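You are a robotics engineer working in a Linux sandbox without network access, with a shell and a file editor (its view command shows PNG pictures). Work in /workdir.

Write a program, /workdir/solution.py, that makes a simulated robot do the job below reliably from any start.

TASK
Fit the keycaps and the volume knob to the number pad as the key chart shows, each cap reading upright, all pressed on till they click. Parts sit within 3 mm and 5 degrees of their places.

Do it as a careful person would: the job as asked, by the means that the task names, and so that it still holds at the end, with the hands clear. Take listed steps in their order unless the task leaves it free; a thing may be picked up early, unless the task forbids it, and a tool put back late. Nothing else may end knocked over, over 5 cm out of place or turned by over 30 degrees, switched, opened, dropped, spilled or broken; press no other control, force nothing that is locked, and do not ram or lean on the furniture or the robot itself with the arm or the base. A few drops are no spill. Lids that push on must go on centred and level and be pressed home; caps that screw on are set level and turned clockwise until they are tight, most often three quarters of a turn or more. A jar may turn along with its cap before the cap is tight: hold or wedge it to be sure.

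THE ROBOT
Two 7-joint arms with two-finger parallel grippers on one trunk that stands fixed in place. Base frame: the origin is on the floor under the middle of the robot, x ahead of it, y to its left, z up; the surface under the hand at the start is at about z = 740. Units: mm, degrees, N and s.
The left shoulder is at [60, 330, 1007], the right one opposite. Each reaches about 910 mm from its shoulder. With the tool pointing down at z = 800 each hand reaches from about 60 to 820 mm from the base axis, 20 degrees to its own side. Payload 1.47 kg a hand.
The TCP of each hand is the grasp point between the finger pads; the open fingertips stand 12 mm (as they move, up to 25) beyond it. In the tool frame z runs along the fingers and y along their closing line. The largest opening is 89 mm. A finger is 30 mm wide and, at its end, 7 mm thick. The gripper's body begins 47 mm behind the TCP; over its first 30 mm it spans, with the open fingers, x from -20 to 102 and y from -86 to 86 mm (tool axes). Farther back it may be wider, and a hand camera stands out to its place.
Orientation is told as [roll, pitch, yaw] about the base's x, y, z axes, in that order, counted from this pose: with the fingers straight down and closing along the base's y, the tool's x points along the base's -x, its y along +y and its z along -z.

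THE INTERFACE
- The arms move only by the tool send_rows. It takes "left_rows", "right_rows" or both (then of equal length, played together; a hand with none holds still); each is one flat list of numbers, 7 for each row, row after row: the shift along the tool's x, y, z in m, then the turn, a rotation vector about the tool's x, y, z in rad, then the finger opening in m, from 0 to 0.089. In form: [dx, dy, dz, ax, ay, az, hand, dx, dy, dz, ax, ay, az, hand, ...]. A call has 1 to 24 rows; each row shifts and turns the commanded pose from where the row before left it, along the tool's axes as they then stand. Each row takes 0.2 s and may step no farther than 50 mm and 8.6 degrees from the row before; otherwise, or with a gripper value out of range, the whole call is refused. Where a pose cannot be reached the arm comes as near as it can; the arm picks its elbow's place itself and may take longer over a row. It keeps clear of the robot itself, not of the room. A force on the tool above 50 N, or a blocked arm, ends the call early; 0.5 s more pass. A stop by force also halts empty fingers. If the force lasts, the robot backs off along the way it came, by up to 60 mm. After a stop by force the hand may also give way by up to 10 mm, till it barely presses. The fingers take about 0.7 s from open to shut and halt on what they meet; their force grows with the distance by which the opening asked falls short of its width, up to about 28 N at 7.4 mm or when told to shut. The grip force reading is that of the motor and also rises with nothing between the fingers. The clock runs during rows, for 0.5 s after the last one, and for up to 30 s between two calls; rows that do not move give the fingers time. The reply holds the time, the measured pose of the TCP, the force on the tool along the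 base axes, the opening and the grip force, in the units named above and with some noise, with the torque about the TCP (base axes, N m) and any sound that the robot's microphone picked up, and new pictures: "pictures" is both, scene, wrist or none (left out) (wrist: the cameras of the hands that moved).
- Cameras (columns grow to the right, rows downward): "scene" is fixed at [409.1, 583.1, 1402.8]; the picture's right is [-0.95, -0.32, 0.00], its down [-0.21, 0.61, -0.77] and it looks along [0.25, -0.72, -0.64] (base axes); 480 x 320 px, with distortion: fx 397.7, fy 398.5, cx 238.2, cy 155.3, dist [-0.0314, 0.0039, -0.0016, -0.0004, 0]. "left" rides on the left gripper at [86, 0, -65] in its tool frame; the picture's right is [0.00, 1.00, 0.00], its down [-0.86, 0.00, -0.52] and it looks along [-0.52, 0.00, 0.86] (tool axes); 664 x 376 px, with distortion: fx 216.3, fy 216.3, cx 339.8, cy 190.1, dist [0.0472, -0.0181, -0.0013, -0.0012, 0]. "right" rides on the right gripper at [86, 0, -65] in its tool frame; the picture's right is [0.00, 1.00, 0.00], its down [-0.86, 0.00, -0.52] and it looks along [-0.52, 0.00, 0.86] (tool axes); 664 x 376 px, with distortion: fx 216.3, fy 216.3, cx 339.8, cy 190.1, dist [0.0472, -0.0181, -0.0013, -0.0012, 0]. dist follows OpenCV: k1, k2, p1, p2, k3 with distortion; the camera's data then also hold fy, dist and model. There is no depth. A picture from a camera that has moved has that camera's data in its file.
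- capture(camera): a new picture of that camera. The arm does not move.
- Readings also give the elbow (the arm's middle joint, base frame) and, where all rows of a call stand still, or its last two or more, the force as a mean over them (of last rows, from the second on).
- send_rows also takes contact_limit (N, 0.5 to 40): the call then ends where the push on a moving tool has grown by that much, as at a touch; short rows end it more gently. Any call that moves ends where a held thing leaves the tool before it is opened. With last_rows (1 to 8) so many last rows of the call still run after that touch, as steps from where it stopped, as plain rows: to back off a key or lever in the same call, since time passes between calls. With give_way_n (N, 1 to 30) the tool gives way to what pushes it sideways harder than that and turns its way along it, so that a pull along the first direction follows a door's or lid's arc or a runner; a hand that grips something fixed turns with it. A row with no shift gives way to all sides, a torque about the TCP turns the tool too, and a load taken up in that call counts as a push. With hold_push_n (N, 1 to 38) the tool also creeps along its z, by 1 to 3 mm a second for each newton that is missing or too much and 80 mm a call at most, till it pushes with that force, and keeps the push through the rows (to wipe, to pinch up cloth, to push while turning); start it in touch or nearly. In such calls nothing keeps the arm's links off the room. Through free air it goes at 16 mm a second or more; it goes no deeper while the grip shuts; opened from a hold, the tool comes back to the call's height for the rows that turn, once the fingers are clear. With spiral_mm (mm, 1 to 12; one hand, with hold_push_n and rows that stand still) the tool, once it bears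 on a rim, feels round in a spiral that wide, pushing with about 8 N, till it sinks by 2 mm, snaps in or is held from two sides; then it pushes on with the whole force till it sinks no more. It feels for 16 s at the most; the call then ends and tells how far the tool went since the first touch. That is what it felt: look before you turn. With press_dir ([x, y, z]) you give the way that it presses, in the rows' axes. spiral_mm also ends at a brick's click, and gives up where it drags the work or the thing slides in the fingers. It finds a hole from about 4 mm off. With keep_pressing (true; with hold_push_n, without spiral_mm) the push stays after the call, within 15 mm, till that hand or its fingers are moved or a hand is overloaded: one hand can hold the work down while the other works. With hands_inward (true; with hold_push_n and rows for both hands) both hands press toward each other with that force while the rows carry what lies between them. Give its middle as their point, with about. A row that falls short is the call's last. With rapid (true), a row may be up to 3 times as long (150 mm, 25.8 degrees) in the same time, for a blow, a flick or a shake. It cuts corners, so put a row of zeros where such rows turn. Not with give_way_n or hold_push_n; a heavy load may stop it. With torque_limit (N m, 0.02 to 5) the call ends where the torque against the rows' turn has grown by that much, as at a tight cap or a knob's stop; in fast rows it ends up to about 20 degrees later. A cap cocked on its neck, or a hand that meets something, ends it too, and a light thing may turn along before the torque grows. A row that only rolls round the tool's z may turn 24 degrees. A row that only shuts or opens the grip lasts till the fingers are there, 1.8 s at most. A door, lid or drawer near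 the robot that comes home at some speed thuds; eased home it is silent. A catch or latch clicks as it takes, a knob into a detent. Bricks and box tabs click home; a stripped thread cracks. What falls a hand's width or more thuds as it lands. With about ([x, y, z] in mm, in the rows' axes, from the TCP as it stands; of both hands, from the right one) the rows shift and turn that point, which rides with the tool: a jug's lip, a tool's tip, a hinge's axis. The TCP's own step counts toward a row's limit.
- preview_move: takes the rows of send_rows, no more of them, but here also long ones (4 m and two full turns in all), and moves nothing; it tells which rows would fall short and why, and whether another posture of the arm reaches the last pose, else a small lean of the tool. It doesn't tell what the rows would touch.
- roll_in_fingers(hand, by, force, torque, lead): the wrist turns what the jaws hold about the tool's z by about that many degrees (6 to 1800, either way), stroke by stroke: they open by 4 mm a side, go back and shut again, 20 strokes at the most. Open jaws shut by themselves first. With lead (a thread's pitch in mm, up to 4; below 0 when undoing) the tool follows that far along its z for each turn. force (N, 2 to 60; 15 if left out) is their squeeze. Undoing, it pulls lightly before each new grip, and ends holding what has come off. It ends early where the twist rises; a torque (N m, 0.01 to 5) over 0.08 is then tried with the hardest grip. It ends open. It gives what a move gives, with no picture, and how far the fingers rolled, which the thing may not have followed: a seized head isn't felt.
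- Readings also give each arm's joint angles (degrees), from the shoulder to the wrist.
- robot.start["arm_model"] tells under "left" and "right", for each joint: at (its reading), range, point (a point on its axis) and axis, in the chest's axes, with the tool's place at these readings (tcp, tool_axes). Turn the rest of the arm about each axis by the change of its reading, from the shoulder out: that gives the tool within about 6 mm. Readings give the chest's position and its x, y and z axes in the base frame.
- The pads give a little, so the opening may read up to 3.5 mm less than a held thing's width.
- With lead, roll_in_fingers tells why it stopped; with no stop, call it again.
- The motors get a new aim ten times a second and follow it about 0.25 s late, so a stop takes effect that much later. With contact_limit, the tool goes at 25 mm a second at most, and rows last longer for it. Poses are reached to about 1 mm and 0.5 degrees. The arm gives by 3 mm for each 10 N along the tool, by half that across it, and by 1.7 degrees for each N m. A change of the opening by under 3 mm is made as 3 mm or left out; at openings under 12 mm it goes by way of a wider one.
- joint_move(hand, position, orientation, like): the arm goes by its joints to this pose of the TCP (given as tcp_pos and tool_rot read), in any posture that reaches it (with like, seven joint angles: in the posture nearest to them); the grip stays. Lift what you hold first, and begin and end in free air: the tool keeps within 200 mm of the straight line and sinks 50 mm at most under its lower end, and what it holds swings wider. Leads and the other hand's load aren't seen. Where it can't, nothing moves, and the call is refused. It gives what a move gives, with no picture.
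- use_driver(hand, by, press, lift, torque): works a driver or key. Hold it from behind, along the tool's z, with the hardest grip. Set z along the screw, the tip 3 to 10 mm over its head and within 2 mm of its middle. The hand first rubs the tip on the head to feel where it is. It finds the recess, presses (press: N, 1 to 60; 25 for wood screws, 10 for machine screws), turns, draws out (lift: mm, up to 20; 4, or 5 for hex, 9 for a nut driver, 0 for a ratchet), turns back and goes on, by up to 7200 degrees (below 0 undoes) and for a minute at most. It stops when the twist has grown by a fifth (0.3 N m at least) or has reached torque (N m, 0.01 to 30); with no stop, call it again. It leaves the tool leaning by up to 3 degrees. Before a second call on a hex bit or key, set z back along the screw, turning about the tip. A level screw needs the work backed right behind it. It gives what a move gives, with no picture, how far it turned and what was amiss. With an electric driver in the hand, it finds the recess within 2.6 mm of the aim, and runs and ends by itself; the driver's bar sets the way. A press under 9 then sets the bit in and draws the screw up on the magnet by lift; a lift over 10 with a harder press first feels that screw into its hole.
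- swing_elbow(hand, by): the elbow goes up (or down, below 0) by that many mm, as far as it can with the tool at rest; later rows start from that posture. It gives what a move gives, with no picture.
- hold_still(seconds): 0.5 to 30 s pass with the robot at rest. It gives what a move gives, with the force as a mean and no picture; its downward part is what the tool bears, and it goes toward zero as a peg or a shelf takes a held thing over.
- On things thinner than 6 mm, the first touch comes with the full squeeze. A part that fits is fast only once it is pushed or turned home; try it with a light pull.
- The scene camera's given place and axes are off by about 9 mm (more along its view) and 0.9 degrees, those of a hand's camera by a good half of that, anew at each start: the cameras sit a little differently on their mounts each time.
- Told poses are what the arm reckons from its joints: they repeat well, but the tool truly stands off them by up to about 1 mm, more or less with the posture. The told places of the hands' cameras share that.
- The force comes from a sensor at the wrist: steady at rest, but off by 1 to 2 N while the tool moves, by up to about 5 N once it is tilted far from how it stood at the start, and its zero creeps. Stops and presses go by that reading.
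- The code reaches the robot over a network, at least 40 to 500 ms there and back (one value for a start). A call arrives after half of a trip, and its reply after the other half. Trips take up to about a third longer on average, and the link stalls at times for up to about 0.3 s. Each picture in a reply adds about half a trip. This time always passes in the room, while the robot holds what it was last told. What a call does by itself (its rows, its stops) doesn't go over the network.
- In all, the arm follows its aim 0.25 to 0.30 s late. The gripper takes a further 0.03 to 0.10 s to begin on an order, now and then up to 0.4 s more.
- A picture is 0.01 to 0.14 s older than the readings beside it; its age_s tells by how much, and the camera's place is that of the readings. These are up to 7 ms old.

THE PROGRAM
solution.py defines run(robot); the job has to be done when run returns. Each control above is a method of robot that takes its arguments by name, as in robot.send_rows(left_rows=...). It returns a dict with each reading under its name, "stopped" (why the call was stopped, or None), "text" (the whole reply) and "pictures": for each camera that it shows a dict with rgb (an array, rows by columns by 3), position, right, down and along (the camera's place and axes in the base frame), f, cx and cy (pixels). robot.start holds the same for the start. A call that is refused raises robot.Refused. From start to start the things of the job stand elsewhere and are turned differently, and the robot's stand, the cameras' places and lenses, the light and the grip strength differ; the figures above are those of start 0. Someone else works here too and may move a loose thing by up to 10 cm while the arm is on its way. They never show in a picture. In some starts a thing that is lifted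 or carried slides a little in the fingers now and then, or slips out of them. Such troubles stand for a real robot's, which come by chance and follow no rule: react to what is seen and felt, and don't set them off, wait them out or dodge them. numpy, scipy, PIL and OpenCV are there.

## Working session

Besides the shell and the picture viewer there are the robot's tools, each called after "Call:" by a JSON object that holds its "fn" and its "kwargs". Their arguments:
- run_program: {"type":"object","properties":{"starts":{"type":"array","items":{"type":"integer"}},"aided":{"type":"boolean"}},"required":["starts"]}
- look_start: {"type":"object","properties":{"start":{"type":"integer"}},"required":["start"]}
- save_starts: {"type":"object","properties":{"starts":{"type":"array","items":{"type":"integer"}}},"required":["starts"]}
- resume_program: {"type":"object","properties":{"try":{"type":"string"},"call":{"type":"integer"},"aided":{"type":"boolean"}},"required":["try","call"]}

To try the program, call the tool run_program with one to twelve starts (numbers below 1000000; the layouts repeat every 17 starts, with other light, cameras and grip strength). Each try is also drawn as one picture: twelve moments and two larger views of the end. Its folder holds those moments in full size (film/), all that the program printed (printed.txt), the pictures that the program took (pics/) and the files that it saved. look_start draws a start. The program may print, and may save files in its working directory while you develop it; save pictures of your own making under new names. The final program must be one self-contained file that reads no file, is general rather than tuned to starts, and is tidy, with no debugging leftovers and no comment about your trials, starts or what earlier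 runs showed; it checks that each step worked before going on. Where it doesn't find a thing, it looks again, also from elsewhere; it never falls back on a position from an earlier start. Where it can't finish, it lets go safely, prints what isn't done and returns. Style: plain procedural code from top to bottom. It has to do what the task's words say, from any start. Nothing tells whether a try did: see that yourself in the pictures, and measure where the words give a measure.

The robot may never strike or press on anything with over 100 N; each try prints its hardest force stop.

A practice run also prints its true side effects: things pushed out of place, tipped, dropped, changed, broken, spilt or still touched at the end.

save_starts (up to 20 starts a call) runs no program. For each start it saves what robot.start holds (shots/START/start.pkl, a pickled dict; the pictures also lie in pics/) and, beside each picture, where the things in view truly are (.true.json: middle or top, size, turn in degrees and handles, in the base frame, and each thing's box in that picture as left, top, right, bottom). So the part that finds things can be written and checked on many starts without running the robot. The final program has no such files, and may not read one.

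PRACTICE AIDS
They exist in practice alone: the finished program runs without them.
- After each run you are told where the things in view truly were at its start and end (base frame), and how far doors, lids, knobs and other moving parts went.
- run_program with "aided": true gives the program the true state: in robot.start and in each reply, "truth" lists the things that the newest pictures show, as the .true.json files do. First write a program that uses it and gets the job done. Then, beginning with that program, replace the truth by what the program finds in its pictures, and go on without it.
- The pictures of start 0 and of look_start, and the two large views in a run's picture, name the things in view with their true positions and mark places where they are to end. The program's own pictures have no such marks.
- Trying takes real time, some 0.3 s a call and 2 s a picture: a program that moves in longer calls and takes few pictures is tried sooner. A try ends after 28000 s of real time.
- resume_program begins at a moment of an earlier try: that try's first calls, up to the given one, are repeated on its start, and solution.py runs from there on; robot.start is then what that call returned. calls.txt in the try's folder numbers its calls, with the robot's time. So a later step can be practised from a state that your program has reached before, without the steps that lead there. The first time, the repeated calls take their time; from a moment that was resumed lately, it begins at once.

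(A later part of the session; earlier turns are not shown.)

```bash
cd /workdir && cat src/c_vision.py
```

```text
# ---------------------------------------------------------------- pictures

def mounted(picture, mount):
    """The camera of a picture, corrected by how it sits on its mount (a shift and a turn in its own axes)."""
    told = np.array([picture["right"], picture["down"], picture["along"]]).T
    return SimpleNamespace(
        picture=picture, at=picture["position"] + told @ mount[:3],
        axes=told @ Rotation.from_rotvec(np.radians(mount[3:])).as_matrix(), dist=np.array(picture["dist"], float),
        lens=np.array([[picture["f"], 0, picture["cx"]], [0, picture["fy"], picture["cy"]], [0, 0, 1]]))


def project(view, points):
    local = (np.asarray(points, float) - view.at) @ view.axes
    depth = np.maximum(local[..., 2], 0.3 * np.linalg.norm(local, axis=-1))
    x, y = local[..., 0] / depth, local[..., 1] / depth
    k1, k2, p1, p2, k3 = view.dist
    r2 = np.minimum(x * x + y * y, 3.6)
    gain = 1 + r2 * (k1 + r2 * (k2 + r2 * k3))
    bent = np.stack([x * gain + 2 * p1 * x * y + p2 * (r2 + 2 * x * x),
                     y * gain + p1 * (r2 + 2 * y * y) + 2 * p2 * x * y], -1)
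    return bent * view.lens.diagonal()[:2] + view.lens[:2, 2]


def slide_to(view, points, z):
    """The points moved along their lines of sight to the height z."""
    rays = np.asarray(points, float) - view.at
    return view.at + rays * (z - view.at[2]) / rays[..., 2:]


def cast(view, pixels, z):
    flat = cv2.undistortPoints(np.reshape(pixels, (-1, 1, 2)).astype(float), view.lens, view.dist)[:, 0]
    return slide_to(view, view.at + np.c_[flat, np.ones(len(flat))] @ view.axes.T, z)


def framed(view, pixels, margin, last_row=None):
    rows, columns = view.grey.shape
    return np.all((pixels > margin) & (pixels < np.array([columns, last_row or rows]) - margin), axis=-1)


def sample(image, pixels):
    return cv2.remap(image, pixels.astype(np.float32), None, cv2.INTER_CUBIC, borderMode=cv2.BORDER_REPLICATE)


def grid(centre, axes, half, scale=SCALE):
    across, down = (np.arange(-round(h * scale), round(h * scale) + 1) / scale for h in half)
    return centre + across[None, :, None] * axes[:, 0] - down[:, None, None] * axes[:, 1]


def tints(picture):
    """Blueness, greenness and lightness of each pixel, as logarithms so that shadows change only the last."""
    red, green, blue = np.moveaxis(np.log(cv2.GaussianBlur(picture["rgb"].astype(np.float32), (0, 0), 0.8) + 4), 2, 0)
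    return np.dstack([blue - red, green - (red + blue) / 2, (red + green + blue) / 3])


def unlike_table(tint):
    return (tint[..., 0] < -0.14) | (tint[..., 1] > 0.09)


def develop(hand, picture):
    """A view: the camera, the picture in grey, its tints against the table's, and the map cells that it shows."""
    view = mounted(picture, W.mount[hand])
    view.grey, view.tint = picture["rgb"].astype(np.float32).mean(axis=2), tints(picture)
    spread = view.tint[:CLEAR_ROWS:3, ::3].reshape(-1, 3)
    unlike = np.abs(spread[:, 0] - W.table_blue[hand])
    view.tint -= np.median(spread[unlike <= max(0.1, np.percentile(unlike, 2))], axis=0)
    pixels = project(view, np.dstack([CELLS, np.full(CELLS.shape[:2], W.table + 6)]))
    steep = np.linalg.norm(CELLS - view.at[:2], axis=-1) < 1.4 * (view.at[2] - W.table)
    view.seen = steep & framed(view, pixels, 2, CLEAR_ROWS)
    tint = sample(view.tint, pixels)
    view.filled = view.seen & unlike_table(tint)
    view.white = view.filled & (tint[..., 2] > -0.15) & (tint[..., 1] < 0.02)
    return view


# ---------------------------------------------------------------- legends

def half_size(pattern):
    return (np.array(pattern.shape[::-1]) - 1) / 2 / SCALE


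def settle(view, name, top, axes):
    """Shift, turn and scale a pattern till it fits best, whatever the shading and the blur.

    The top stays at the given height; "rise" tells how much higher the pattern's size in the picture puts it.
    """
    pattern, level = PATTERNS[name], top[2]
    half = half_size(pattern)
    x, y, _ = np.moveaxis(grid(np.zeros(3), np.eye(3), half), 2, 0)
    soft = cv2.GaussianBlur(pattern, (0, 0), 0.7)
    dy, dx = np.gradient(soft, -1 / SCALE, 1 / SCALE)
    window = np.clip(0.3 + 0.5 * np.minimum(half[0] - abs(x), half[1] - abs(y)), 0, 1).ravel()
    terms = [soft, -dx, -dy, y * dx - x * dy, -x * dx - y * dy, pattern - soft, x ** 0, x, y, x * x, x * y, y * y]
    basis = np.dstack(terms).reshape(-1, len(terms)) * window[:, None]
    solver, limits = np.linalg.pinv(basis), np.array([0.6, 0.6, 0.08, 0.02])
    for _ in range(8):
        patch = sample(view.grey, project(view, grid(top, axes, half))).ravel() * window
        weights = solver @ patch
        if weights[0] < 0.01 or not framed(view, project(view, top), 4):
            return SimpleNamespace(name=name, top=top, yaw=yaw_of(axes), rise=0.0, score=0.0)
        step = np.clip(weights[1:5] / weights[0], -limits, limits)
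        top = view.at + (top + axes[:, :2] @ step[:2] - view.at) / (1 + step[3])
        axes = axes @ turn_z(np.degrees(step[2]))
    shading = basis[:, 6:] @ np.linalg.lstsq(basis[:, 6:], patch, rcond=None)[0]
    unexplained = np.sum((patch - basis @ weights) ** 2) / np.sum((patch - shading) ** 2)
    return SimpleNamespace(name=name, top=slide_to(view, top, level), yaw=yaw_of(axes), rise=top[2] - level,
                           score=np.sqrt(max(0.0, 1 - unexplained)))


def match(view, names, centre, reach, yaws, plane=np.eye(3), scale=SCALE):
    """The one of the named patterns (all of one size) that fits best within reach of the centre."""
    half = half_size(PATTERNS[names[0]])
    size = tuple(2 * round(h * scale) + 1 for h in half)
    patterns = {name: cv2.resize(PATTERNS[name], size, interpolation=cv2.INTER_AREA) for name in names}
    guesses = []
    for yaw in yaws:
        axes = turn_z(yaw) @ plane
        pixels = project(view, grid(centre, axes, half + round(reach), scale))
        patch, inside = sample(view.grey, pixels), framed(view, pixels, 1)
        for name in names:
            scores = cv2.matchTemplate(patch, patterns[name], cv2.TM_CCOEFF_NORMED)
            rows, columns = scores.shape
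            scores *= inside[size[1] // 2:, size[0] // 2:][:rows, :columns]
            _, score, _, (column, row) = cv2.minMaxLoc(scores)
            shift = np.array([column - columns // 2, rows // 2 - row, 0]) / scale
            guesses.append((score, name, centre + axes @ shift, axes))
    guesses.sort(key=lambda guess: -guess[0])
    return max((settle(view, *guess[1:]) for guess in guesses[:8]), key=lambda found: found.score)


def find_knob(view, top, reach):
    """The knob within reach of where its top is thought to be: a yellow patch of the knob's outline."""
    yellow = (view.tint[..., 0] < -0.65) & (view.tint[..., 1] > 0.06)
    count, labels, stats, centres = cv2.connectedComponentsWithStats(yellow.astype(np.uint8))
    best = SimpleNamespace(name="knob", top=top, yaw=0.0, score=0.0)
    width, _, height = SIZES["knob"]
    for i in np.flatnonzero(stats[1:, cv2.CC_STAT_AREA] > 80) + 1:
        patch = ndimage.binary_fill_holes(labels == i)
        found = cast(view, centres[i], top[2] - height / 2)[0] + UP * height / 2
        if apart(found, top) < reach:
            rims = [found + turn_z(a) @ [width / 2, 0, z] for a in range(0, 360, 15) for z in (0, -height)]
            outline = np.zeros(patch.shape, np.uint8)
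            cv2.fillConvexPoly(outline, cv2.convexHull(np.int32(16 * project(view, rims))), 1, shift=4)
            score = 2 * np.sum(patch & (outline > 0)) / (patch.sum() + outline.sum())
            if score > best.score:
                best = SimpleNamespace(name="knob", top=found, yaw=0.0, score=score)
    return best


def read_part(view, blob):
    """The upright part that a blob on the table is, or None."""
    reach = max(6.0, blob.length / 2 - 4)
    knob = find_knob(view, over_table(blob.centre, SIZES["knob"][2]), reach + 4)
    if knob.score > 0.8:
        return knob
    cap = match(view, CAPS, over_table(blob.centre, SIZES["7"][2]), reach, range(0, 360, 10))
    return cap if cap.score > 0.9 else None


# ---------------------------------------------------------------- the table

def cells_under(points):
    """The map cells within the outline of some points."""
    corners = (np.asarray(points)[:, 1::-1] - [YS[0], XS[0]]) / CELL
    mask = np.zeros(CELLS.shape[:2], np.uint8)
    cv2.fillConvexPoly(mask, cv2.convexHull(np.int32(16 * corners)), 1, shift=4)
    return mask > 0


def cells_hidden(view, corners):
    return cells_under(slide_to(view, corners, W.table + 6))


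def pad_cells(view):
    if W.pad is None:
        return np.zeros(CELLS.shape[:2], bool)
    corners = box_corners(on_pad((0, 0), PAD_SIZE[2]), W.pad[2], np.add(PAD_SIZE, (6, 6, 0)))
    for name in W.fitted | W.unpressed:
        corners = np.vstack([corners, box_corners(home_of(name), W.pad[2], np.add(SIZES[name], (4, 4, 0)))])
    return cells_hidden(view, corners)


def find_charts(views):
    """Trace the foot of the tall white boards that lean back at the far side of the table."""
    foot = np.full(len(YS), XS[-1])
    for view in views:
        filled = view.filled & ~pad_cells(view) & (CELLS[..., 0] > 620)
        white = ndimage.binary_opening(ndimage.binary_closing(view.white & filled, np.ones((5, 5))), np.ones((3, 3)))
        labels, _ = ndimage.label(white)
        board = (np.bincount(labels.ravel()) * CELL ** 2 > 7000)[labels] & white
        board = ndimage.binary_dilation(board, iterations=45, mask=ndimage.binary_opening(filled, np.ones((3, 3))))
        foot = np.minimum(foot, np.where(board.any(axis=0), XS[board.argmax(axis=0)], XS[-1]))
    W.chart_foot = ndimage.grey_opening(ndimage.grey_closing(foot, 25), 25)


def find_blobs(view):
    """The things of about a part's size that a view shows whole on the table."""
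    loose = view.filled & ~pad_cells(view) & (CELLS[..., 0] < W.chart_foot - 1)
    labels, count = ndimage.label(ndimage.binary_opening(loose, np.ones((3, 3))))
    areas = np.bincount(labels.ravel()) * CELL ** 2
    cut = np.unique(labels[~ndimage.binary_erosion(view.seen, iterations=2)])
    blobs = []
    for i in range(1, count + 1):
        if 120 < areas[i] < 2600 and i not in cut:
            cells = CELLS[labels == i]
            _, (length, width), yaw = cv2.minAreaRect(cells.astype(np.float32))
            blobs.append(SimpleNamespace(centre=cells.mean(axis=0), length=max(length, width) + CELL,
                                         width=min(length, width) + CELL, yaw=yaw + 90 * (width > length)))
    return blobs


def drop_lead(place):
    W.leads = [lead for lead in W.leads if apart(lead, place) > 14]


def note_table(view):
    """Bring the map of free table and the list of leads (places where a part may lie) up to date."""
    W.free[view.seen] = ~view.filled[view.seen]
    view.blobs = find_blobs(view)
    for blob in view.blobs:
        if all(apart(blob.centre, spot) > 12 for spot in W.dead_ends):
            drop_lead(blob.centre)
            W.leads.append(blob.centre)


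# ---------------------------------------------------------------- the pad

def search_label(view, centre, reach):
    """The pad's label within reach of the centre, at any turn, and the pad's pose that follows from it."""
    label = match(view, ["label"], over_table(centre, PAD_SIZE[2]), reach, range(0, 360, 6), scale=1.0)
    middle = label.top[:2] - turn_z(label.yaw)[:2, :2] @ LABEL_PLACES["label"]
    return label.score, np.array([*middle, label.yaw])


def track_pad(view, marks_needed):
    """Refine the pad's pose by its label, the fitted caps (these are marks) and the bare red stems."""
    pairs = []
    marks = [(name, LABEL_PLACES[name], PAD_SIZE[2]) for name in ("label start", "label end")]
    marks += [(name, PLACES[name], HOME_HEIGHT) for name in CAPS if name in W.fitted]
    for name, place, height in marks:
        if framed(view, project(view, on_pad(place, height)), 10):
            found = match(view, [name], on_pad(place, height), 5, [W.pad[2]])
            if found.score > 0.88 and abs(wrap(found.yaw - W.pad[2])) < 7:
                pairs.append((*place, *found.top[:2], 2.0))
    red, green, blue = np.moveaxis(cv2.GaussianBlur(view.picture["rgb"].astype(np.float32), (0, 0), 0.7), 2, 0)
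    _, _, stats, centres = cv2.connectedComponentsWithStats(np.uint8(red > 1.6 * np.maximum(green, blue) + 5))
    centres = centres[1:][(stats[1:, cv2.CC_STAT_AREA] > 8) & framed(view, centres[1:], 8)]
    stems = cast(view, centres, W.table + STEM_HEIGHT) if len(centres) else []
    for name in set(CAPS) - W.fitted - W.unpressed - {"0", "Enter"}:
        pairs += [(*PLACES[name], *stem[:2], 1.0) for stem in stems if apart(stem, home_of(name)) < 5]
    if len(pairs) < 2:
        return False
    places, seen, weights = np.hsplit(np.array(pairs), [2, 4])

    def misses(pose):
        return pose[:2] + places @ turn_z(pose[2])[:2, :2].T - seen

    pose = least_squares(lambda pose: np.r_[(weights * misses(pose)).ravel(), (pose - W.pad) * [0.2, 0.2, 0.5]],
                         W.pad, loss="soft_l1", f_scale=0.6).x
    agreeing = weights[np.linalg.norm(misses(pose), axis=1) < 1.5]
    if agreeing.sum() < max(4, 0.6 * weights.sum()) or np.sum(agreeing > 1) < marks_needed:
        return False
    W.pad = pose
    return True


def outline(mask, points, near=None):
    """As a rectangle, the patch of a mask over a grid of points that is biggest, or nearest to a place; or None."""
    labels, count = ndimage.label(ndimage.binary_opening(mask, np.ones((5, 5))))
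    patches = [points[labels == i][:, :2] for i in range(1, count + 1)]
    patches = [patch for patch in patches if len(patch) > 50 * SCALE ** 2]
    if not patches:
        return None
    patch = min(patches, key=lambda patch: -len(patch) if near is None else apart(patch.mean(axis=0), near))
    centre, (length, width), yaw = cv2.minAreaRect(patch.astype(np.float32))
    return SimpleNamespace(centre=np.array(centre), length=max(length, width), width=min(length, width),
                           yaw=yaw + 90 * (width > length))


def find_stray(view, earlier):
    """The outline of what is new on the pad or close beside it since an earlier view from the same place, or None.

    A part is brighter in red than the pad and the table, while its shadow is darker.
    """
    reds, inside = [], True
    for each in (earlier, view):
        points = grid(over_table(each.pad, STRAY_HEIGHT), turn_z(each.pad[2]), (84, 99))
        pixels = project(each, points)
        tint = sample(each.tint, pixels)
        reds.append(tint[..., 2] - tint[..., 0] / 2)
        inside &= framed(each, pixels, 2, CLEAR_ROWS)
    new = (reds[1] > cv2.dilate(reds[0], np.ones((4, 4))) + 0.16) & (reds[1] > -0.5) & unlike_table(tint) & inside
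    labels, _ = ndimage.label(ndimage.binary_fill_holes(ndimage.binary_closing(new, np.ones((7, 7)))))
    cut = labels[~ndimage.binary_erosion(inside, iterations=5)]
    return outline(~np.isin(labels, np.append(cut, 0)), points)


def fit_mount(hand, sightings):
    """Find how the camera sits on its mount from parts that it saw from several sides; tell whether that worked."""
    tracks, rows = [], []
    for view, part in sightings:
        middle = part.top - UP * (SIZES["knob"][2] / 2 if part.name == "knob" else 0)
        same = [i for i, (name, at) in enumerate(tracks) if name == part.name and apart(at, middle) < 22]
        if not same:
            tracks.append((part.name, middle))
        rows.append((view.picture, same[0] if same else len(tracks) - 1, project(view, middle)))
    if not rows or np.bincount([track for _, track, _ in rows]).max() < 3:
        return False

    def misses(x):
        spots = np.c_[x[6:].reshape(-1, 2), [at[2] for _, at in tracks]]
        return np.ravel([project(mounted(picture, x[:6]), spots[track]) - pixel for picture, track, pixel in rows])

    first = np.r_[np.zeros(6), np.ravel([at[:2] for _, at in tracks])]
    x = least_squares(lambda x: np.r_[misses(x), x[:3] / 10, x[3:6]], first, loss="soft_l1", f_scale=0.7).x
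    if np.percentile(np.abs(misses(x)), 80) > 2.0:
        return False
    W.mount[hand] = x[:6]
    return True
```

```bash
cd /workdir && sed -n 1,320p src/d_job.py
```

```text
# ---------------------------------------------------------------- looking

def capture(hand):
    return W.robot.capture(camera=hand)["pictures"][hand]


def look(hand):
    view = develop(hand, capture(hand))
    note_table(view)
    return view


def viewpoint(hand, point, height, yaw, tilt, side=0.0):
    """The reachable pose nearest to the wanted one that has the point in clear view, or None.

    The line of sight is to stand at tilt to the fingers, and side (a tangent) to the picture's middle.
    """
    options = []
    for lean in (0, -15, -30):
        for turn in range(-180, 180, 15):
            axes = tool_axes(yaw + turn, lean)
            for angle in (tilt, 5, 30):
                sight = axes @ [-np.tan(np.radians(angle)), side, 1]
                tcp = point - axes @ CAMERA
                tcp = tcp + sight * (W.table + height + finger_drop(axes) - tcp[2]) / sight[2]
                options.append((abs(turn) / 12 + abs(lean) / 2 + abs(angle - tilt) / 2, len(options), tcp, yaw + turn, lean))
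    return next((option[2:] for option in sorted(options) if reachable(hand, *option[2:])), None)


def look_at(hand, point, height=TRAVEL_HEIGHT, yaw=None, tilt=15.0, side=0.0):
    pose = viewpoint(hand, point, height, W.facing[hand][0] if yaw is None else yaw, tilt, side)
    if pose is None:
        raise RuntimeError(f"the {hand} hand cannot look at {point.round()}")
    travel(hand, *pose)
    return look(hand)


def survey():
    """Sweep the table with both cameras for the pad, the charts and the parts; each time from another place."""
    x = (590, 520, 630, 450)[W.surveys % 4]
    W.surveys += 1
    views = []
    for hand, side in SIDES.items():
        change_to(hand)
        pictures = []
        for y in (386, 226, 66):
            travel(hand, over_table((x, side * y), 190), side * 90)
            pictures.append(capture(hand))
        W.table_blue.setdefault(hand, np.percentile([tints(picture)[:CLEAR_ROWS, :, 0] for picture in pictures], 85))
        views += [develop(hand, picture) for picture in pictures]
    labels = [search_label(view, CELLS[view.seen].mean(axis=0), 230) for view in views]
    score, pad = max(labels, key=lambda label: label[0])
    W.pad_spotted, W.pad_known = score > 0.85, False
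    if not W.pad_spotted:
        raise RuntimeError("the pad is not in view")
    W.pad = pad
    if not W.charts_traced:
        find_charts(views)
        W.charts_traced = True
    W.leads, W.dead_ends = [], []
    for view in views:
        note_table(view)


def find_pad(hand):
    """Look at the whole pad; where it is not as thought, look round for it."""
    W.pad_known = False
    for height, turn in ((95, 0), (170, 0), (95, 60), (170, 150), (95, 90)):
        view = look_at(hand, on_pad((0, 5), PAD_SIZE[2]), height, W.facing[hand][0] + turn, tilt=18)
        W.pad_known = height < 100 and track_pad(view, 1)
        if not W.pad_known:
            score, pad = search_label(view, W.pad, 180)
            if score > 0.87:
                near, W.pad = apart(pad, W.pad) < 30, pad
                W.pad_known = near and height < 100 and track_pad(view, 1)
        if W.pad_known:
            return view
    W.leads, W.pad_spotted = [], False
    raise RuntimeError("the pad is not where it was")


def overview(hand, yaw):
    """Look at the pad from higher up, so that the table close round it shows as well."""
    for _ in range(2):
        view = look_at(hand, on_pad((0, 0), STRAY_HEIGHT), 135, yaw, tilt=17)
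        if track_pad(view, 1):
            view.hand, view.yaw, view.pad = hand, W.facing[hand][0], W.pad
            return view
        find_pad(hand)
    raise RuntimeError("the pad cannot be made out from above")


def free_spot(near, room=42.0):
    """The place nearest to the given one that has that much bare table all round."""
    clearance = ndimage.distance_transform_edt(W.free & (CELLS[..., 0] < W.chart_foot - 40)) * CELL
    cost = np.linalg.norm(CELLS - near[:2], axis=-1) + 50 * np.maximum(0, room - clearance)
    return CELLS.reshape(-1, 2)[cost.argmin()]


def mark_taken(spot):
    W.free[np.linalg.norm(CELLS - spot[:2], axis=-1) < 20] = False


# ---------------------------------------------------------------- getting a hand ready

def change_to(hand):
    if W.hand not in (None, hand):
        park(W.hand)
    W.hand, W.table = hand, W.levels.get(hand, W.table)


def feel_table(hand):
    """Touch the bare table lightly to learn its height as this arm reckons it."""
    yaw = SIDES[hand] * 90
    spot = free_spot(np.array([520, SIDES[hand] * 130]))
    tcp = tcp_for(over_table(spot, 0), yaw, 0, depth=0)
    travel(hand, at_height(tcp, yaw, 0), yaw, opening=0.0)
    touched = not straight(hand, tcp + UP * 9, 5, contact_limit=4) or not straight(hand, tcp - UP * 9, 1, contact_limit=2)
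    level = measured(hand)[0][2] - FINGER_LENGTH
    lift(hand)
    if not touched or abs(level - W.table) > 8:
        mark_taken(spot)
        raise RuntimeError("the table's height is not as expected")
    W.table = W.levels[hand] = level


def calibrate(hand):
    """Look at some parts from all sides to learn how the camera sits on its mount."""
    if not W.leads:
        raise RuntimeError("there is no part to calibrate on")
    handy = sorted(W.leads, key=lambda lead: apart(lead, (500, SIDES[hand] * 160)))
    point = over_table(handy[W.tries[hand] % len(handy)], SIZES["7"][2])
    W.tries[hand] += 1
    way = bearing(hand, point, TOOL_DOWN)
    W.opening[hand] = 40.0
    sightings = []
    for turn, height, tilt, side in ((60, 55, 4, 0), (130, 52, 30, 0), (190, 85, 17, 0.35), (250, 52, 12, -0.35), (310, 75, 27, 0)):
        view = look_at(hand, point, height, way + SIDES[hand] * turn, tilt, side)
        parts = [read_part(view, blob) for blob in view.blobs if apart(blob.centre, view.at) < 140]
        sightings += [(view, part) for part in parts if part]
    if not fit_mount(hand, sightings):
        raise RuntimeError(f"the {hand} camera could not be calibrated")
    W.calibrated.add(hand)


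def use(hand):
    change_to(hand)
    if hand not in W.levels:
        feel_table(hand)
    if hand not in W.calibrated:
        calibrate(hand)


def best_hand(*points):
    """The hand that stretches least to reach all the points; the working hand stays on while it is about as good."""
    def cost(hand):
        spans = [apart(point, W.shoulder[hand]) for point in points]
        return max(*spans, 640) + 10 * max(0, spans[0] - 760) + 15 * (hand != W.hand)

    return min(SIDES, key=cost)


# ---------------------------------------------------------------- taking and putting down

def grip_width(name, turn):
    """A part's width between the fingers, with the tool turned by a number of right angles to it."""
    return SIZES[name][0] if name == "knob" else SIZES[name][1 - turn // 90 % 2] - 1.7


def meeting_heights(points, top, yaw, lean, opening):
    """For each point, how high over the table the fingertips are when the open fingers come down on it."""
    side, slope = np.sign(lean) or 1, max(np.tan(np.radians(abs(lean))), 1e-3)
    corner = tcp_for(top, yaw, lean) + tool_axes(yaw, lean) @ [side * FINGER_HALF_WIDTH, 0, FINGER_LENGTH]
    inward, across = ((points - corner) @ tool_axes(yaw) * [-side, 1, 0]).T[:2]
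    under = (abs(across) < opening / 2 + FINGER_THICKNESS + 1.5) & (inward < 2 * FINGER_HALF_WIDTH + 1.5)
    rise = np.maximum(0, np.maximum((inward - 1.5) * slope, (-inward - 1.5) / slope))
    return under * (points[:, 2] - W.table - rise)


def clutter_round(filled, view, top, yaw, size):
    """Points on the filled cells of the table's map near a part, without those that it hides itself in the view."""
    own = cells_hidden(view, box_corners(top, yaw, np.add(size, (5, 5, 0))))
    cells = CELLS[filled & ~own & (np.linalg.norm(CELLS - top[:2], axis=-1) < 50)]
    return np.c_[cells, np.full(len(cells), W.table + PAD_SIZE[2])]


def choose_grasp(part, view):
    """The best way to take a part: if there is one, a way that also serves to put it on its place."""
    clutter = clutter_round(view.filled | pad_cells(view), view, part.top, part.yaw, SIZES[part.name])
    options = []
    for hand, turn, lean in product(SIDES, range(0, 360, 90), LEANS):
        width = grip_width(part.name, turn)
        serves = can_work(hand, home_of(part.name), W.pad[2] + turn, lean)
        for yaw in part.yaw + turn + np.arange(0, 360, 30 if part.name == "knob" else 360):
            if can_work(hand, part.top, yaw, lean):
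                crowding = np.sum(meeting_heights(clutter, part.top, yaw, lean, width + 9) > 8)
                wrist = abs(wrap(yaw - W.facing[hand][0])) + abs(wrap(W.pad[2] + turn - yaw))
                cost = (abs(lean) + 3 * (lean > 0) + 2 * (hand != W.hand) + 5 * (width > 30) + 36 * (not serves)
                        + wrist / 200 + 2 * crowding + 8 * W.tries[part.name, hand, turn])
                options.append(SimpleNamespace(name=part.name, hand=hand, turn=turn, yaw=yaw, lean=lean, width=width,
                                               serves=serves, offset=np.zeros(3), cost=cost))
    if not options:
        raise RuntimeError(f"no hand reaches the {part.name}")
    return min(options, key=lambda grasp: grasp.cost)


def read_again(view, name, top, yaw, reach=6.0):
    """The part near where it is thought to be, if no other legend or turn of it fits as well; else None."""
    if name == "knob":
        found = find_knob(view, top, reach + 2)
        found.yaw = yaw
        return found if found.score > 0.8 else None
    found = match(view, CAPS, top, reach, yaw + np.arange(0, 360, 90))
    return found if found.name == name and found.score > 0.87 and abs(wrap(found.yaw - yaw)) < 14 else None


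def pick(grasp, part):
    """Look at a part once more from right above it, come down, shut the fingers on it and lift it."""
    hand, yaw, lean = grasp.hand, grasp.yaw, grasp.lean
    use(hand)
    top = over_table(part.top, SIZES[part.name][2])
    travel(hand, at_height(tcp_for(top, yaw, lean), yaw, lean, SIZES[part.name][2] + 40), yaw, lean, grasp.width + 9)
    found = read_again(look(hand), part.name, top, part.yaw)
    if not found or abs(wrap(found.yaw - part.yaw)) > 7:
        raise RuntimeError(f"the {part.name} is no longer where it was")
    W.tries.update([(part.name, hand, grasp.turn), (part.name, "pick")])
    tcp = tcp_for(found.top, yaw, lean)
    straight(hand, tcp + UP * 22, 12)
    if not straight(hand, tcp, 4, rest=1, contact_limit=4):
        raise RuntimeError(f"the fingers met something on the way down to the {part.name}")
    width = grip(hand, 0.0)
    if abs(width - grasp.width) > 2.5:
        grip(hand, max(width, grasp.width) + 9)
        raise RuntimeError(f"the fingers did not get a proper hold of the {part.name}")
    W.held, grasp.offset = grasp, seen_offset(grasp, develop(hand, capture(hand)))
    drop_lead(top)
    lift(hand)


def seen_offset(grasp, view):
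    """How far the held part is seen from its place in the fingers, along level axes that turn with the tool."""
    yaw, lean = W.facing[grasp.hand]
    top = measured(grasp.hand)[0] - tcp_for(np.zeros(3), yaw, lean)
    if grasp.name == "knob":
        found = find_knob(view, top, 12)
    else:
        starts = top + np.arange(-5, 5.1, 1.25)[:, None] * turn_z(yaw)[:, 0]
        found = max((settle(view, grasp.name, start, turn_z(yaw - grasp.turn)) for start in starts),
                    key=lambda found: found.score)
    return turn_z(-yaw) @ (found.top - top) if found.score > 0.75 else grasp.offset


def holding():
    return W.held is not None and W.reading[W.hand + "_grip_width"] > 0.8


def check_hold(view):
    """The held part's offset in the fingers. A shift toward the camera may as well be a slide downward: that raises."""
    if abs(W.reading[W.hand + "_grip_width"] - W.held.width) > 2.5:
        raise RuntimeError(f"the {W.held.name} has slipped")
    offset = seen_offset(W.held, view)
    if offset[0] < W.held.offset[0] - 1.3 or np.linalg.norm(offset) > 4:
        raise RuntimeError(f"the {W.held.name} has slid in the fingers")
    return offset


def let_go(hand):
    """Open the fingers a little; where something beside them hinders that, ease them up till they are free."""
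    opening = W.reading[hand + "_grip_width"] + 6
    if grip(hand, opening) < opening - 2:
        straight(hand, W.aim[hand][0] + UP * 1.5, 0.5, rest=2)
    W.held = None
    lift(hand)


def set_down(near):
    """Lower the held part till it meets the bare table, and let go."""
    name, hand = W.held.name, W.hand
    first_yaw, lean = W.facing[hand]
    top = over_table(free_spot(near), SIZES[name][2])
    mark_taken(top)
    yaws = first_yaw + np.array(sorted(range(-180, 180, 10), key=abs))
    yaw = next((yaw for yaw in yaws if can_work(hand, top, yaw, lean)), None)
    if yaw is None:
        raise RuntimeError(f"the {name} cannot be put down at {top.round()}")
    tcp = tcp_for(top, yaw, lean)
    travel(hand, at_height(tcp, yaw, lean), yaw, lean)
    if straight(hand, at_height(tcp, yaw, lean, 20), 4, contact_limit=4):
        straight(hand, at_height(tcp, yaw, lean, 1.5), 1.5, contact_limit=3)
    let_go(hand)
    W.leads.append(top[:2])


# ---------------------------------------------------------------- parts that have gone astray

def pad_points():
    """Points on top of the pad, its stems and the parts that are fitted."""
    boxes = [((0, 0), PAD_SIZE, PAD_SIZE[2]), ((0, -16), (72, 72), STEM_TOP), (PLACES["knob"], (6, 6), STEM_TOP)]
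    boxes += [(PLACES[name], np.subtract(SIZES[name], 1), HOME_HEIGHT) for name in W.fitted]
    return np.vstack([grid(on_pad(place, height), turn_z(W.pad[2]), np.divide(size[:2], 2), 0.5).reshape(-1, 3)
                      for place, size, height in boxes])


def take_stray(name, shape, view, to_roll):
    """Take a part that lies anyhow, with the fingers as low as the things round it let them come."""
    top, known = over_table(shape.centre, SIZES[name][2]), pad_points()
    clutter = clutter_round(view.filled & ~pad_cells(view), view, top, shape.yaw, (shape.length, shape.width, 17))
    options = []
    for hand, turn, lean, room in product(SIDES, range(0, 360, 90), LEANS, (13, 6)):
        yaw, opening = shape.yaw + turn, (shape.length if turn % 180 else shape.width) + room
        if can_work(hand, top, yaw, lean):
            floor = max(meeting_heights(known, top, yaw, lean, opening).max() + 0.8, 3)
            crowding = np.sum(meeting_heights(clutter, top, yaw, lean, opening) > floor)
            across = turn % 180 == 0 and shape.length > shape.width + 2.5
            cost = 4 * floor + 2 * crowding - room / 2 + 2 * (hand != W.hand)
            if to_roll:
                cost += abs(lean - ROLL_FROM) + 30 * across + abs(wrap(yaw - W.roll_yaw)) / 20
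            else:
                cost += abs(lean) / 2 - 3 * across + 8 * W.tries[name, "stray", turn % 180, lean]
```

```bash
cd /workdir && sed -n 320,610p src/d_job.py; cat src/y_drop.py src/z_dev.py
```

```text
                cost += abs(lean) / 2 - 3 * across + 8 * W.tries[name, "stray", turn % 180, lean]
            options.append(SimpleNamespace(name=name, hand=hand, turn=turn, yaw=yaw, lean=lean, opening=opening,
                                           floor=floor, rolls=lean >= 12 and not across, cost=cost))
    if not options:
        raise RuntimeError(f"no hand reaches the {name}")
    grasp = min(options, key=lambda grasp: grasp.cost)
    hand, yaw, lean = grasp.hand, grasp.yaw, grasp.lean
    W.tries[name, "stray", grasp.turn % 180, lean] += 1
    use(hand)
    tcp = tcp_for(top, yaw, lean)
    lift(hand, STRAY_CLEARANCE)
    travel(hand, at_height(tcp, yaw, lean, STRAY_CLEARANCE), yaw, lean, grasp.opening)
    if not (straight(hand, at_height(tcp, yaw, lean, grasp.floor + 18), 3, contact_limit=3)
            and straight(hand, at_height(tcp, yaw, lean, grasp.floor), 1.5, contact_limit=2.5)):
        straight(hand, W.aim[hand][0] + UP, 1)
    if grip(hand, 0.0) <= 0.8:
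        raise RuntimeError(f"the fingers missed the {name}")
    W.held = grasp
    W.unpressed.discard(name)
    straight(hand, at_height(tcp, yaw, lean, STRAY_CLEARANCE), 5)


def rescue(name):
    """Look for a part that is not on its place: take it off the pad, or else look over the table where it was lost."""
    W.astray.add(name)
    W.tries[name, "rescue"] += 1
    hand = W.overview.hand
    use(hand)
    view = overview(hand, W.overview.yaw + W.pad[2] - W.overview.pad[2])
    shape = find_stray(view, W.overview)
    if shape and shape.length < max(SIZES[name]) + 14 and W.tries[name, "rescue"] < 16:
        under = max((z - W.table for *place, z in pad_points() if apart(place, shape.centre) < 7), default=0)
        shape.centre = slide_to(view, over_table(shape.centre, STRAY_HEIGHT), W.table + 12 + 0.7 * under)[:2]
        take_stray(name, shape, view, to_roll=False)
        set_down(MIDDLE)
    else:
        W.unpressed.discard(name)
        use(best_hand(W.last_held))
        look_at(W.hand, over_table(W.last_held, 6), 110)


def look_from_above(hand, place):
    """A view straight down on a place of the table, and the outline of what lies there."""
    view = look_at(hand, over_table(place, 6), 60, tilt=4)
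    points = grid(over_table(place, 9), np.eye(3), (34, 34))
    shape = outline(unlike_table(sample(view.tint, project(view, points))), points, place)
    if shape is None:
        raise RuntimeError(f"there is nothing at {place.round()}")
    return view, shape


def knob_is_upright(view, shape):
    """A knob on its side has no round outline; one that is upside down shows its dark hole."""
    lightness = sample(view.tint[..., 2], project(view, grid(over_table(shape.centre, 15), np.eye(3), (6, 6))))
    return shape.length < shape.width + 2.5 and lightness[9:16, 9:16].mean() > np.median(lightness) - 0.25


def roll_over(view, shape):
    """Turn a dropped part that does not show its top over by a quarter turn, the same way round as the last time."""
    fits = [name for name in sorted(W.astray) if W.tries[name, "roll"] < 12
            and -2 < shape.length - max(SIZES[name]) < 7 and 10 < shape.width < min(SIZES[name][:2]) + 7]
    if not fits:
        W.dead_ends.append(shape.centre)
        raise RuntimeError(f"there is no part to be read at {shape.centre.round()}")
    W.tries[fits[0], "roll"] += 1
    W.leads.append(shape.centre)
    take_stray(fits[0], shape, view, to_roll=True)
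    drop_lead(shape.centre)
    spot = over_table(free_spot(MIDDLE), 12)
    if W.held.rolls:
        yaw, lean = bearing(W.hand, spot, TOOL_DOWN) + 180, W.held.lean - ROLL
        travel(W.hand, at_height(tcp_for(spot, yaw, lean), yaw, lean, STRAY_CLEARANCE), yaw, lean)
        W.roll_yaw = yaw
    set_down(spot)


# ---------------------------------------------------------------- putting on and pressing

def put_on():
    """Lower the held part onto its stem and let it drop the last bit, so that the fingers stay above its neighbours."""
    grasp, hand = W.held, W.hand
    for _ in range(4):
        yaw = W.pad[2] + grasp.turn
        if not can_work(hand, home_of(grasp.name), yaw, grasp.lean):
            return
        travel(hand, at_height(tcp_for(home_of(grasp.name), yaw, grasp.lean), yaw, grasp.lean), yaw, grasp.lean)
        view = look(hand)
        offset = check_hold(view)
        if not track_pad(view, 0):
            find_pad(hand)
            continue
        home, yaw = home_of(grasp.name), W.pad[2] + grasp.turn
        W.facing[hand] = (yaw, grasp.lean)
        tcp = tcp_for(home - 0.85 * turn_z(yaw) @ offset, yaw, grasp.lean)
        straight(hand, tcp + UP * 12, 6, rest=1)
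        touched = not straight(hand, tcp + UP * (GRIP_DEPTH + 0.7), 1, contact_limit=3)
        on_rim = touched and measured(hand)[0][2] - tcp[2] > (10 if grasp.name == "knob" else 6)
        view = develop(hand, capture(hand))
        steady = apart(check_hold(view), offset) < 1.2
        track_pad(view, 0)
        if steady and not on_rim and apart(home, home_of(grasp.name)) < 1.5:
            W.unpressed.add(grasp.name)
            W.last_held = home
            let_go(hand)
            return


def lean_on(hand, tcp, step, push):
    """Aim deeper by a step, and to the side by as much as keeps the arm's give from dragging the fingers."""
    inward = (W.shoulder[hand] - tcp) * [1, 1, 0]
    lead = step * (0.33 * inward / np.linalg.norm(inward) - UP) + push * [0.4, 0.4, 0]
    straight(hand, W.aim[hand][0] + lead, 2.5, rest=2)


def twist(hand, tcp, top, angle):
    """Turn a loose cap on its stem under the fingertips."""
    lean_on(hand, tcp, 2.5, np.zeros(3))
    start, (yaw, lean) = W.aim[hand][0], W.facing[hand]
    pivot = top + start - measured(hand)[0]
    poses = [(pivot + turn_z(part) @ (start - pivot), tool_axes(yaw + part, lean)) for part in np.linspace(0, angle, 5)]
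    send(hand, poses[1:] + poses[-1:] * 2)
    W.facing[hand] = (yaw + angle, lean)


def push_home(hand, tcp, unloaded, hardest):
    """Push straight down, harder step by step, till the part clicks."""
    step, depth, push = 2.5, 0.0, np.zeros(3)
    while not W.clicked and push[2] < 37 and depth < 31:
        lean_on(hand, tcp, step, push)
        depth, push = depth + step, force(hand) - unloaded
        step = min(np.clip(min(7, 39 - push[2]) * depth / max(push[2], 1), 0.5, 5), 32 - depth)
    if hardest and not W.clicked:
        straight(hand, tcp, 5, rest=1)
        send(hand, [W.aim[hand]] * 24, hold_push_n=38, give_way_n=2, press_dir=(-W.aim[hand][1][2]).tolist())
        adopt_pose(hand)


def press(name):
    """Check that a part sits on its place; turn it straight if it is askew, else press it on with the shut fingers."""
    hand = best_hand(home_of(name))
    use(hand)
    view = look_at(hand, on_pad(np.multiply(PLACES[name], 0.6), HOME_HEIGHT), 70)
    if not track_pad(view, 1):
        find_pad(hand)
        return
    found = read_again(view, name, home_of(name), W.pad[2])
    if not found or apart(found.top, home_of(name)) > 2.2:
        rescue(name)
        return
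    askew = wrap(W.pad[2] - found.yaw)
    poses = sorted((abs(lean) + 3 * (lean > 0) + abs(turn) / 60, W.facing[hand][0] + turn, lean)
                   for turn in range(-180, 180, 15) for lean in (-6, 6, *LEANS))
    yaw, lean = next((pose[1:] for pose in poses if can_work(hand, found.top, *pose[1:])), (None, None))
    if yaw is None:
        raise RuntimeError(f"no hand can press the {name}")
    spot = found.top + (0, 1.5, -1.5)[W.tries[name, "press"] % 3] * tool_axes(yaw)[:, 0]
    tcp = tcp_for(spot, yaw, lean, depth=0, overlap=0)
    travel(hand, at_height(tcp, yaw, lean), yaw, lean, opening=0.0)
    straight(hand, tcp + UP * 8, 8, rest=3)
    unloaded, W.clicked = force(hand), False
    if straight(hand, tcp - UP * 3, 1, contact_limit=2):
        raise RuntimeError(f"the fingers did not meet the {name}")
    if measured(hand)[0][2] > tcp[2] + 3.5:
        rescue(name)
        return
    try:
        if abs(askew) > 2.2 + 0.4 * W.tries[name, "twist"]:
            W.tries[name, "twist"] += 1
            twist(hand, tcp, found.top, askew)
        else:
            W.tries[name, "press"] += 1
            push_home(hand, tcp, unloaded, W.tries[name, "press"] > 1)
        straight(hand, measured(hand)[0] + UP * 2, 5, rest=1)
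    finally:
        if W.clicked:
            W.unpressed.remove(name)
            W.astray.discard(name)
            W.fitted.add(name)
    if W.clicked:
        W.overview = overview(hand, W.facing[hand][0])


# ---------------------------------------------------------------- the job

def follow_lead():
    """Look at the nearest place where a part may lie, and take what is there to the pad or toward it."""
    here = W.aim[W.hand][0]
    lead = min(W.leads, key=lambda lead: apart(lead, here) + 1000 * (best_hand(lead, W.pad) != W.hand))
    hand = best_hand(lead, W.pad)
    try:
        use(hand)
        view = look_at(hand, over_table(lead, 6))
    finally:
        drop_lead(lead)
    blob = min(view.blobs, key=lambda blob: apart(blob.centre, lead), default=None)
    if blob is None or apart(blob.centre, lead) > 25:
        return
    part = read_part(view, blob)
    if not part or (part.name == "knob" and "knob" in W.astray):
        above = look_from_above(hand, blob.centre)
        if not part or not knob_is_upright(*above):
            drop_lead(blob.centre)
            roll_over(*above)
            return
    if part.name in W.fitted or W.tries[part.name, "pick"] > 12:
        W.dead_ends.append(blob.centre)
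        raise RuntimeError(f"the {part.name} at {blob.centre.round()} is left alone")
    grasp = choose_grasp(part, view)
    W.leads.append(blob.centre)
    pick(grasp, part)
    if grasp.serves:
        put_on()
    else:
        set_down(MIDDLE)


def next_step():
    if W.held and not holding():
        W.unpressed.add(W.held.name)
        W.held, W.last_held = None, W.aim[W.hand][0]
    waiting = [name for name in sorted(W.unpressed) if W.tries[name, "press"] < 4]
    if W.held:
        set_down(W.aim[W.hand][0] + 0.15 * (W.shoulder[W.hand] - W.aim[W.hand][0]))
    elif waiting and W.pad_known:
        press(waiting[0])
    elif not W.leads and (W.pad_known or not W.pad_spotted):
        survey()
    elif W.unready:
        use(W.unready.pop())
    elif not W.pad_known or not W.overview:
        use(best_hand(W.pad))
        find_pad(W.hand)
        W.overview = W.overview or overview(W.hand, W.facing[W.hand][0])
    else:
        follow_lead()


def begin(robot):
    W.robot, W.reading = robot, robot.start
    chest = np.array(robot.start["chest position"])
    W.shoulder = {hand: chest + robot.start["arm_model"][hand]["point"][0] for hand in SIDES}
    W.aim, W.facing, W.opening = {}, {}, {hand: 89.0 for hand in SIDES}
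    for hand in SIDES:
        adopt_pose(hand)
    W.hand, W.held, W.last_held, W.clicked, W.roll_yaw = "right", None, MIDDLE, False, 180.0
    W.table, W.levels, W.table_blue = 740.0, {}, {}
    W.mount, W.calibrated, W.unready = {hand: np.zeros(6) for hand in SIDES}, set(), list(SIDES)
    W.chart_foot, W.charts_traced = np.full(len(YS), 700.0), False
    W.free, W.leads, W.dead_ends, W.surveys = np.zeros(CELLS.shape[:2], bool), [], [], 0
    W.pad, W.pad_spotted, W.pad_known, W.overview = None, False, False, None
    W.fitted, W.unpressed, W.astray, W.tries = set(), set(), set(), Counter()


def work():
    for _ in range(200):
        if len(W.fitted) == len(PLACES) or (W.surveys > 3 and not W.leads):
            return
        try:
            next_step()
        except (RuntimeError, W.robot.Refused) as trouble:
            print("Trying again:", trouble)


def finish():
    """Put down what is still held and take the hand away."""
    for _ in range(4):
        try:
            if holding():
                set_down(MIDDLE)
            park(W.hand)
            return
        except (RuntimeError, W.robot.Refused) as trouble:
            print("Trying again:", trouble)


def run(robot):
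    begin(robot)
    try:
        work()
    finally:
        finish()
    missing = [name for name in PLACES if name not in W.fitted]
    print("Not done: " + ", ".join(missing) if missing else "All parts are on and have clicked.")

# ================= development: deliberate mishaps =================
_put_on = put_on; _did = Counter(); _R = SimpleNamespace(rng=None)
def put_on():
    if _R.rng is None: _R.rng = np.random.default_rng(int(W.pad[0] * 10) + @SEED@)
    g, hand, rng = W.held, W.hand, _R.rng
    _did[g.name] += 1
    u = rng.random()
    if _did[g.name] > 1 or u > @P@: return _put_on()
    yaw = W.pad[2] + g.turn
    if u < @PA@:
        place = rng.uniform([-50, -65], [50, 65])
        if rng.random() < 0.4: place = np.array(PLACES[g.name]) + rng.normal(0, 6, 2)
        else: yaw += rng.uniform(-40, 40)
        if not can_work(hand, on_pad(place, HOME_HEIGHT), yaw, g.lean): return _put_on()
        _log('** DROP', g.name, place)
        travel(hand, at_height(tcp_for(on_pad(place, HOME_HEIGHT), yaw, g.lean), yaw, g.lean), yaw, g.lean)
        grip(hand, g.width + 6); grip(hand, 0.0)
        raise RuntimeError('dropped on purpose')
    a = rng.uniform(0, 360); off = turn_z(a) @ [rng.uniform(1.3, 3.2), 0, 0]
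    travel(hand, at_height(tcp_for(home_of(g.name), yaw, g.lean), yaw, g.lean), yaw, g.lean)
    view = look(hand); seen = check_hold(view); track_pad(view, 0)
    _log('** MISPLACE', g.name, off)
    tcp = tcp_for(home_of(g.name) + off - turn_z(yaw) @ seen, yaw, g.lean)
    straight(hand, tcp + UP * 12, 6, rest=1); straight(hand, tcp + UP * 6, 1, contact_limit=3)
    W.unpressed.add(g.name); W.last_held = home_of(g.name); let_go(hand)

_read_part = read_part; _forced = set()
def read_part(view, blob):
    p = _read_part(view, blob)
    if @FORCE@ and p and W.overview and p.name in ('knob', '0', 'Enter') and p.name not in _forced:
        _forced.add(p.name); W.astray.add(p.name); _log('** FORCEROLL', p.name); return None
    return p
_push_home = push_home
def push_home(hand, tcp, unloaded, hardest):
    if @FORCE@ and len(W.fitted) % 4 == 1 and W.tries['hard', len(W.fitted)] == 0:
        W.tries['hard', len(W.fitted)] += 1; _log('** HARD')
        straight(hand, tcp, 5, rest=1)
        send(hand, [W.aim[hand]] * 24, hold_push_n=38, give_way_n=2, press_dir=(-W.aim[hand][1][2]).tolist())
        adopt_pose(hand); return
    _push_home(hand, tcp, unloaded, hardest)


# ================= development block (not in the final file) =================
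import pickle as _pickle, traceback as _tb, time as _time
_LOG = open('log.txt', 'w'); _D = SimpleNamespace(n=0, T={}, depth=0)
_NM = dict(zip(PLACES, 'seven eight nine minus four five six plus one two three enter zero point volume'.split()))
np.set_printoptions(precision=1, suppress=True, linewidth=200)
def _log(*a):
    print('%6.1f' % W.reading['time'] if hasattr(W, 'reading') else '', '  ' * _D.depth, *a, file=_LOG); _LOG.flush()
def _short(v):
    if isinstance(v, SimpleNamespace): return 'view' if hasattr(v, 'picture') else '<' + ' '.join('%s=%s' % (k, _short(x)) for k, x in vars(v).items()) + '>'
    if isinstance(v, np.ndarray): return str(v) if v.size < 10 else 'arr%d' % len(v)
    if isinstance(v, float): return '%.2f' % v
    if isinstance(v, (list, tuple)): return '(' + ','.join(map(_short, v)) + ')' if len(v) < 6 else 'list%d' % len(v)
    return str(v)
def _truth(name):
    t = _D.T.get(_NM[name]); p = _D.T.get('number')
    if not t or not p: return ''
    d = turn_z(-p['yaw'])[:2, :2] @ (np.array(t['centre'][:2]) - p['centre'][:2]) - PLACES[name]
    return 'TRUE %s c%s yaw%.0f tilt%s z%s off%s dyaw%.0f pad%s %.0f' % (name, t['centre'], t['yaw'], t['tilt'], t['foot_top_z'], d, wrap(t['yaw'] - p['yaw']), p['centre'][:2], p['yaw'])
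def _wrap(name, enter=True):
    f = globals()[name]
    def g(*a, **k):
        if enter: _log('>' + name, *map(_short, a)); _D.depth += 1
        try: r = f(*a, **k)
        except Exception as e:
            if not hasattr(e, 'told'): e.told = 1; _log('!!', repr(e)[:300], '' if isinstance(e, RuntimeError) else _tb.format_exc())
            raise
        finally: _D.depth -= enter
        if r is not None or not enter: _log('=' + name, *([] if enter else map(_short, a[1:])), '->', _short(r))
        if name == 'track_pad': _log('   pad', W.pad)
        if name in ('read_again',): _log('  ', _truth(a[1]))
        if name == 'seen_offset': _log('  ', _truth(a[0].name))
        if name in ('find_stray', 'outline'): [_log('  ', _truth(n)) for n in W.astray]
        if name == 'take_stray': _log('   grasp', _short(W.held))
        if name == 'fit_mount': _log('   mount', W.mount[a[0]])
        if name == 'feel_table': _log('   level %.2f' % W.table)
        if name == 'survey': _log('   pad', W.pad, 'leads', len(W.leads))
        return r
    globals()[name] = g
for _n in 'survey find_pad feel_table calibrate park straighten_arm pick set_down put_on push_home twist press follow_lead rescue roll_over take_stray overview'.split():
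    if _n in globals(): _wrap(_n)
for _n in 'read_part read_again track_pad seen_offset choose_grasp fit_mount search_label find_stray outline knob_is_upright'.split(): _wrap(_n, False)
class _Proxy:
    def __init__(s, r): s.r = r; s.start = r.start; s.Refused = r.Refused; s.calls = 0
    def __getattr__(s, m):
        def call(**k):
            r = getattr(s.r, m)(**k); s.calls += 1
            for t in r.get('truth') or []: _D.T[t['name'].split()[0]] = t
            if m == 'capture':
                h = k['camera']; r['pictures'][h]['n'] = _D.n; _log('#%d pic %03d' % (s.calls, _D.n))
                _pickle.dump({'pic': r['pictures'][h], 'hand': h, 'last': {a: b for a, b in W.reading.items() if a != 'pictures'}, 'truth': r.get('truth'),
                              'W': {a: b for a, b in vars(W).items() if a not in ('robot', 'reading', 'free', 'overview')}, 'free': np.packbits(W.free),
                              'ov': W.overview and (W.overview.hand, W.overview.yaw, W.overview.pad, W.overview.picture.get('n'))}, open('snap_%03d.pkl' % _D.n, 'wb')); _D.n += 1
            elif m == 'preview_move':
                if 'short' in r['text']: _log('#%d preview' % s.calls, r['text'][:160].replace('\n', ' '))
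            else:
                h = k.get('hand') or ('left' if 'left_rows' in k else 'right')
                extra = [l[:120] for l in r['text'].split('\n') if not l.startswith(('time', 'left_', 'right_', 'chest', 'left joints', 'right joints', 'stopped in', 'truth'))]
                _log('#%d' % s.calls, h[0], r[h + '_tcp_pos'], r[h + '_tool_rot'], 'F', r[h + '_contact_force'], 'w', r[h + '_grip_width'], 'J', np.round(r[h + '_joint angles']).astype(int).tolist(), ('STOP ' + r['stopped'][:110]) if r['stopped'] else '', extra or '')
            return r
        return call
_run = run
def run(robot):
    _run(_Proxy(robot))
    _log('END', len(W.fitted))
```

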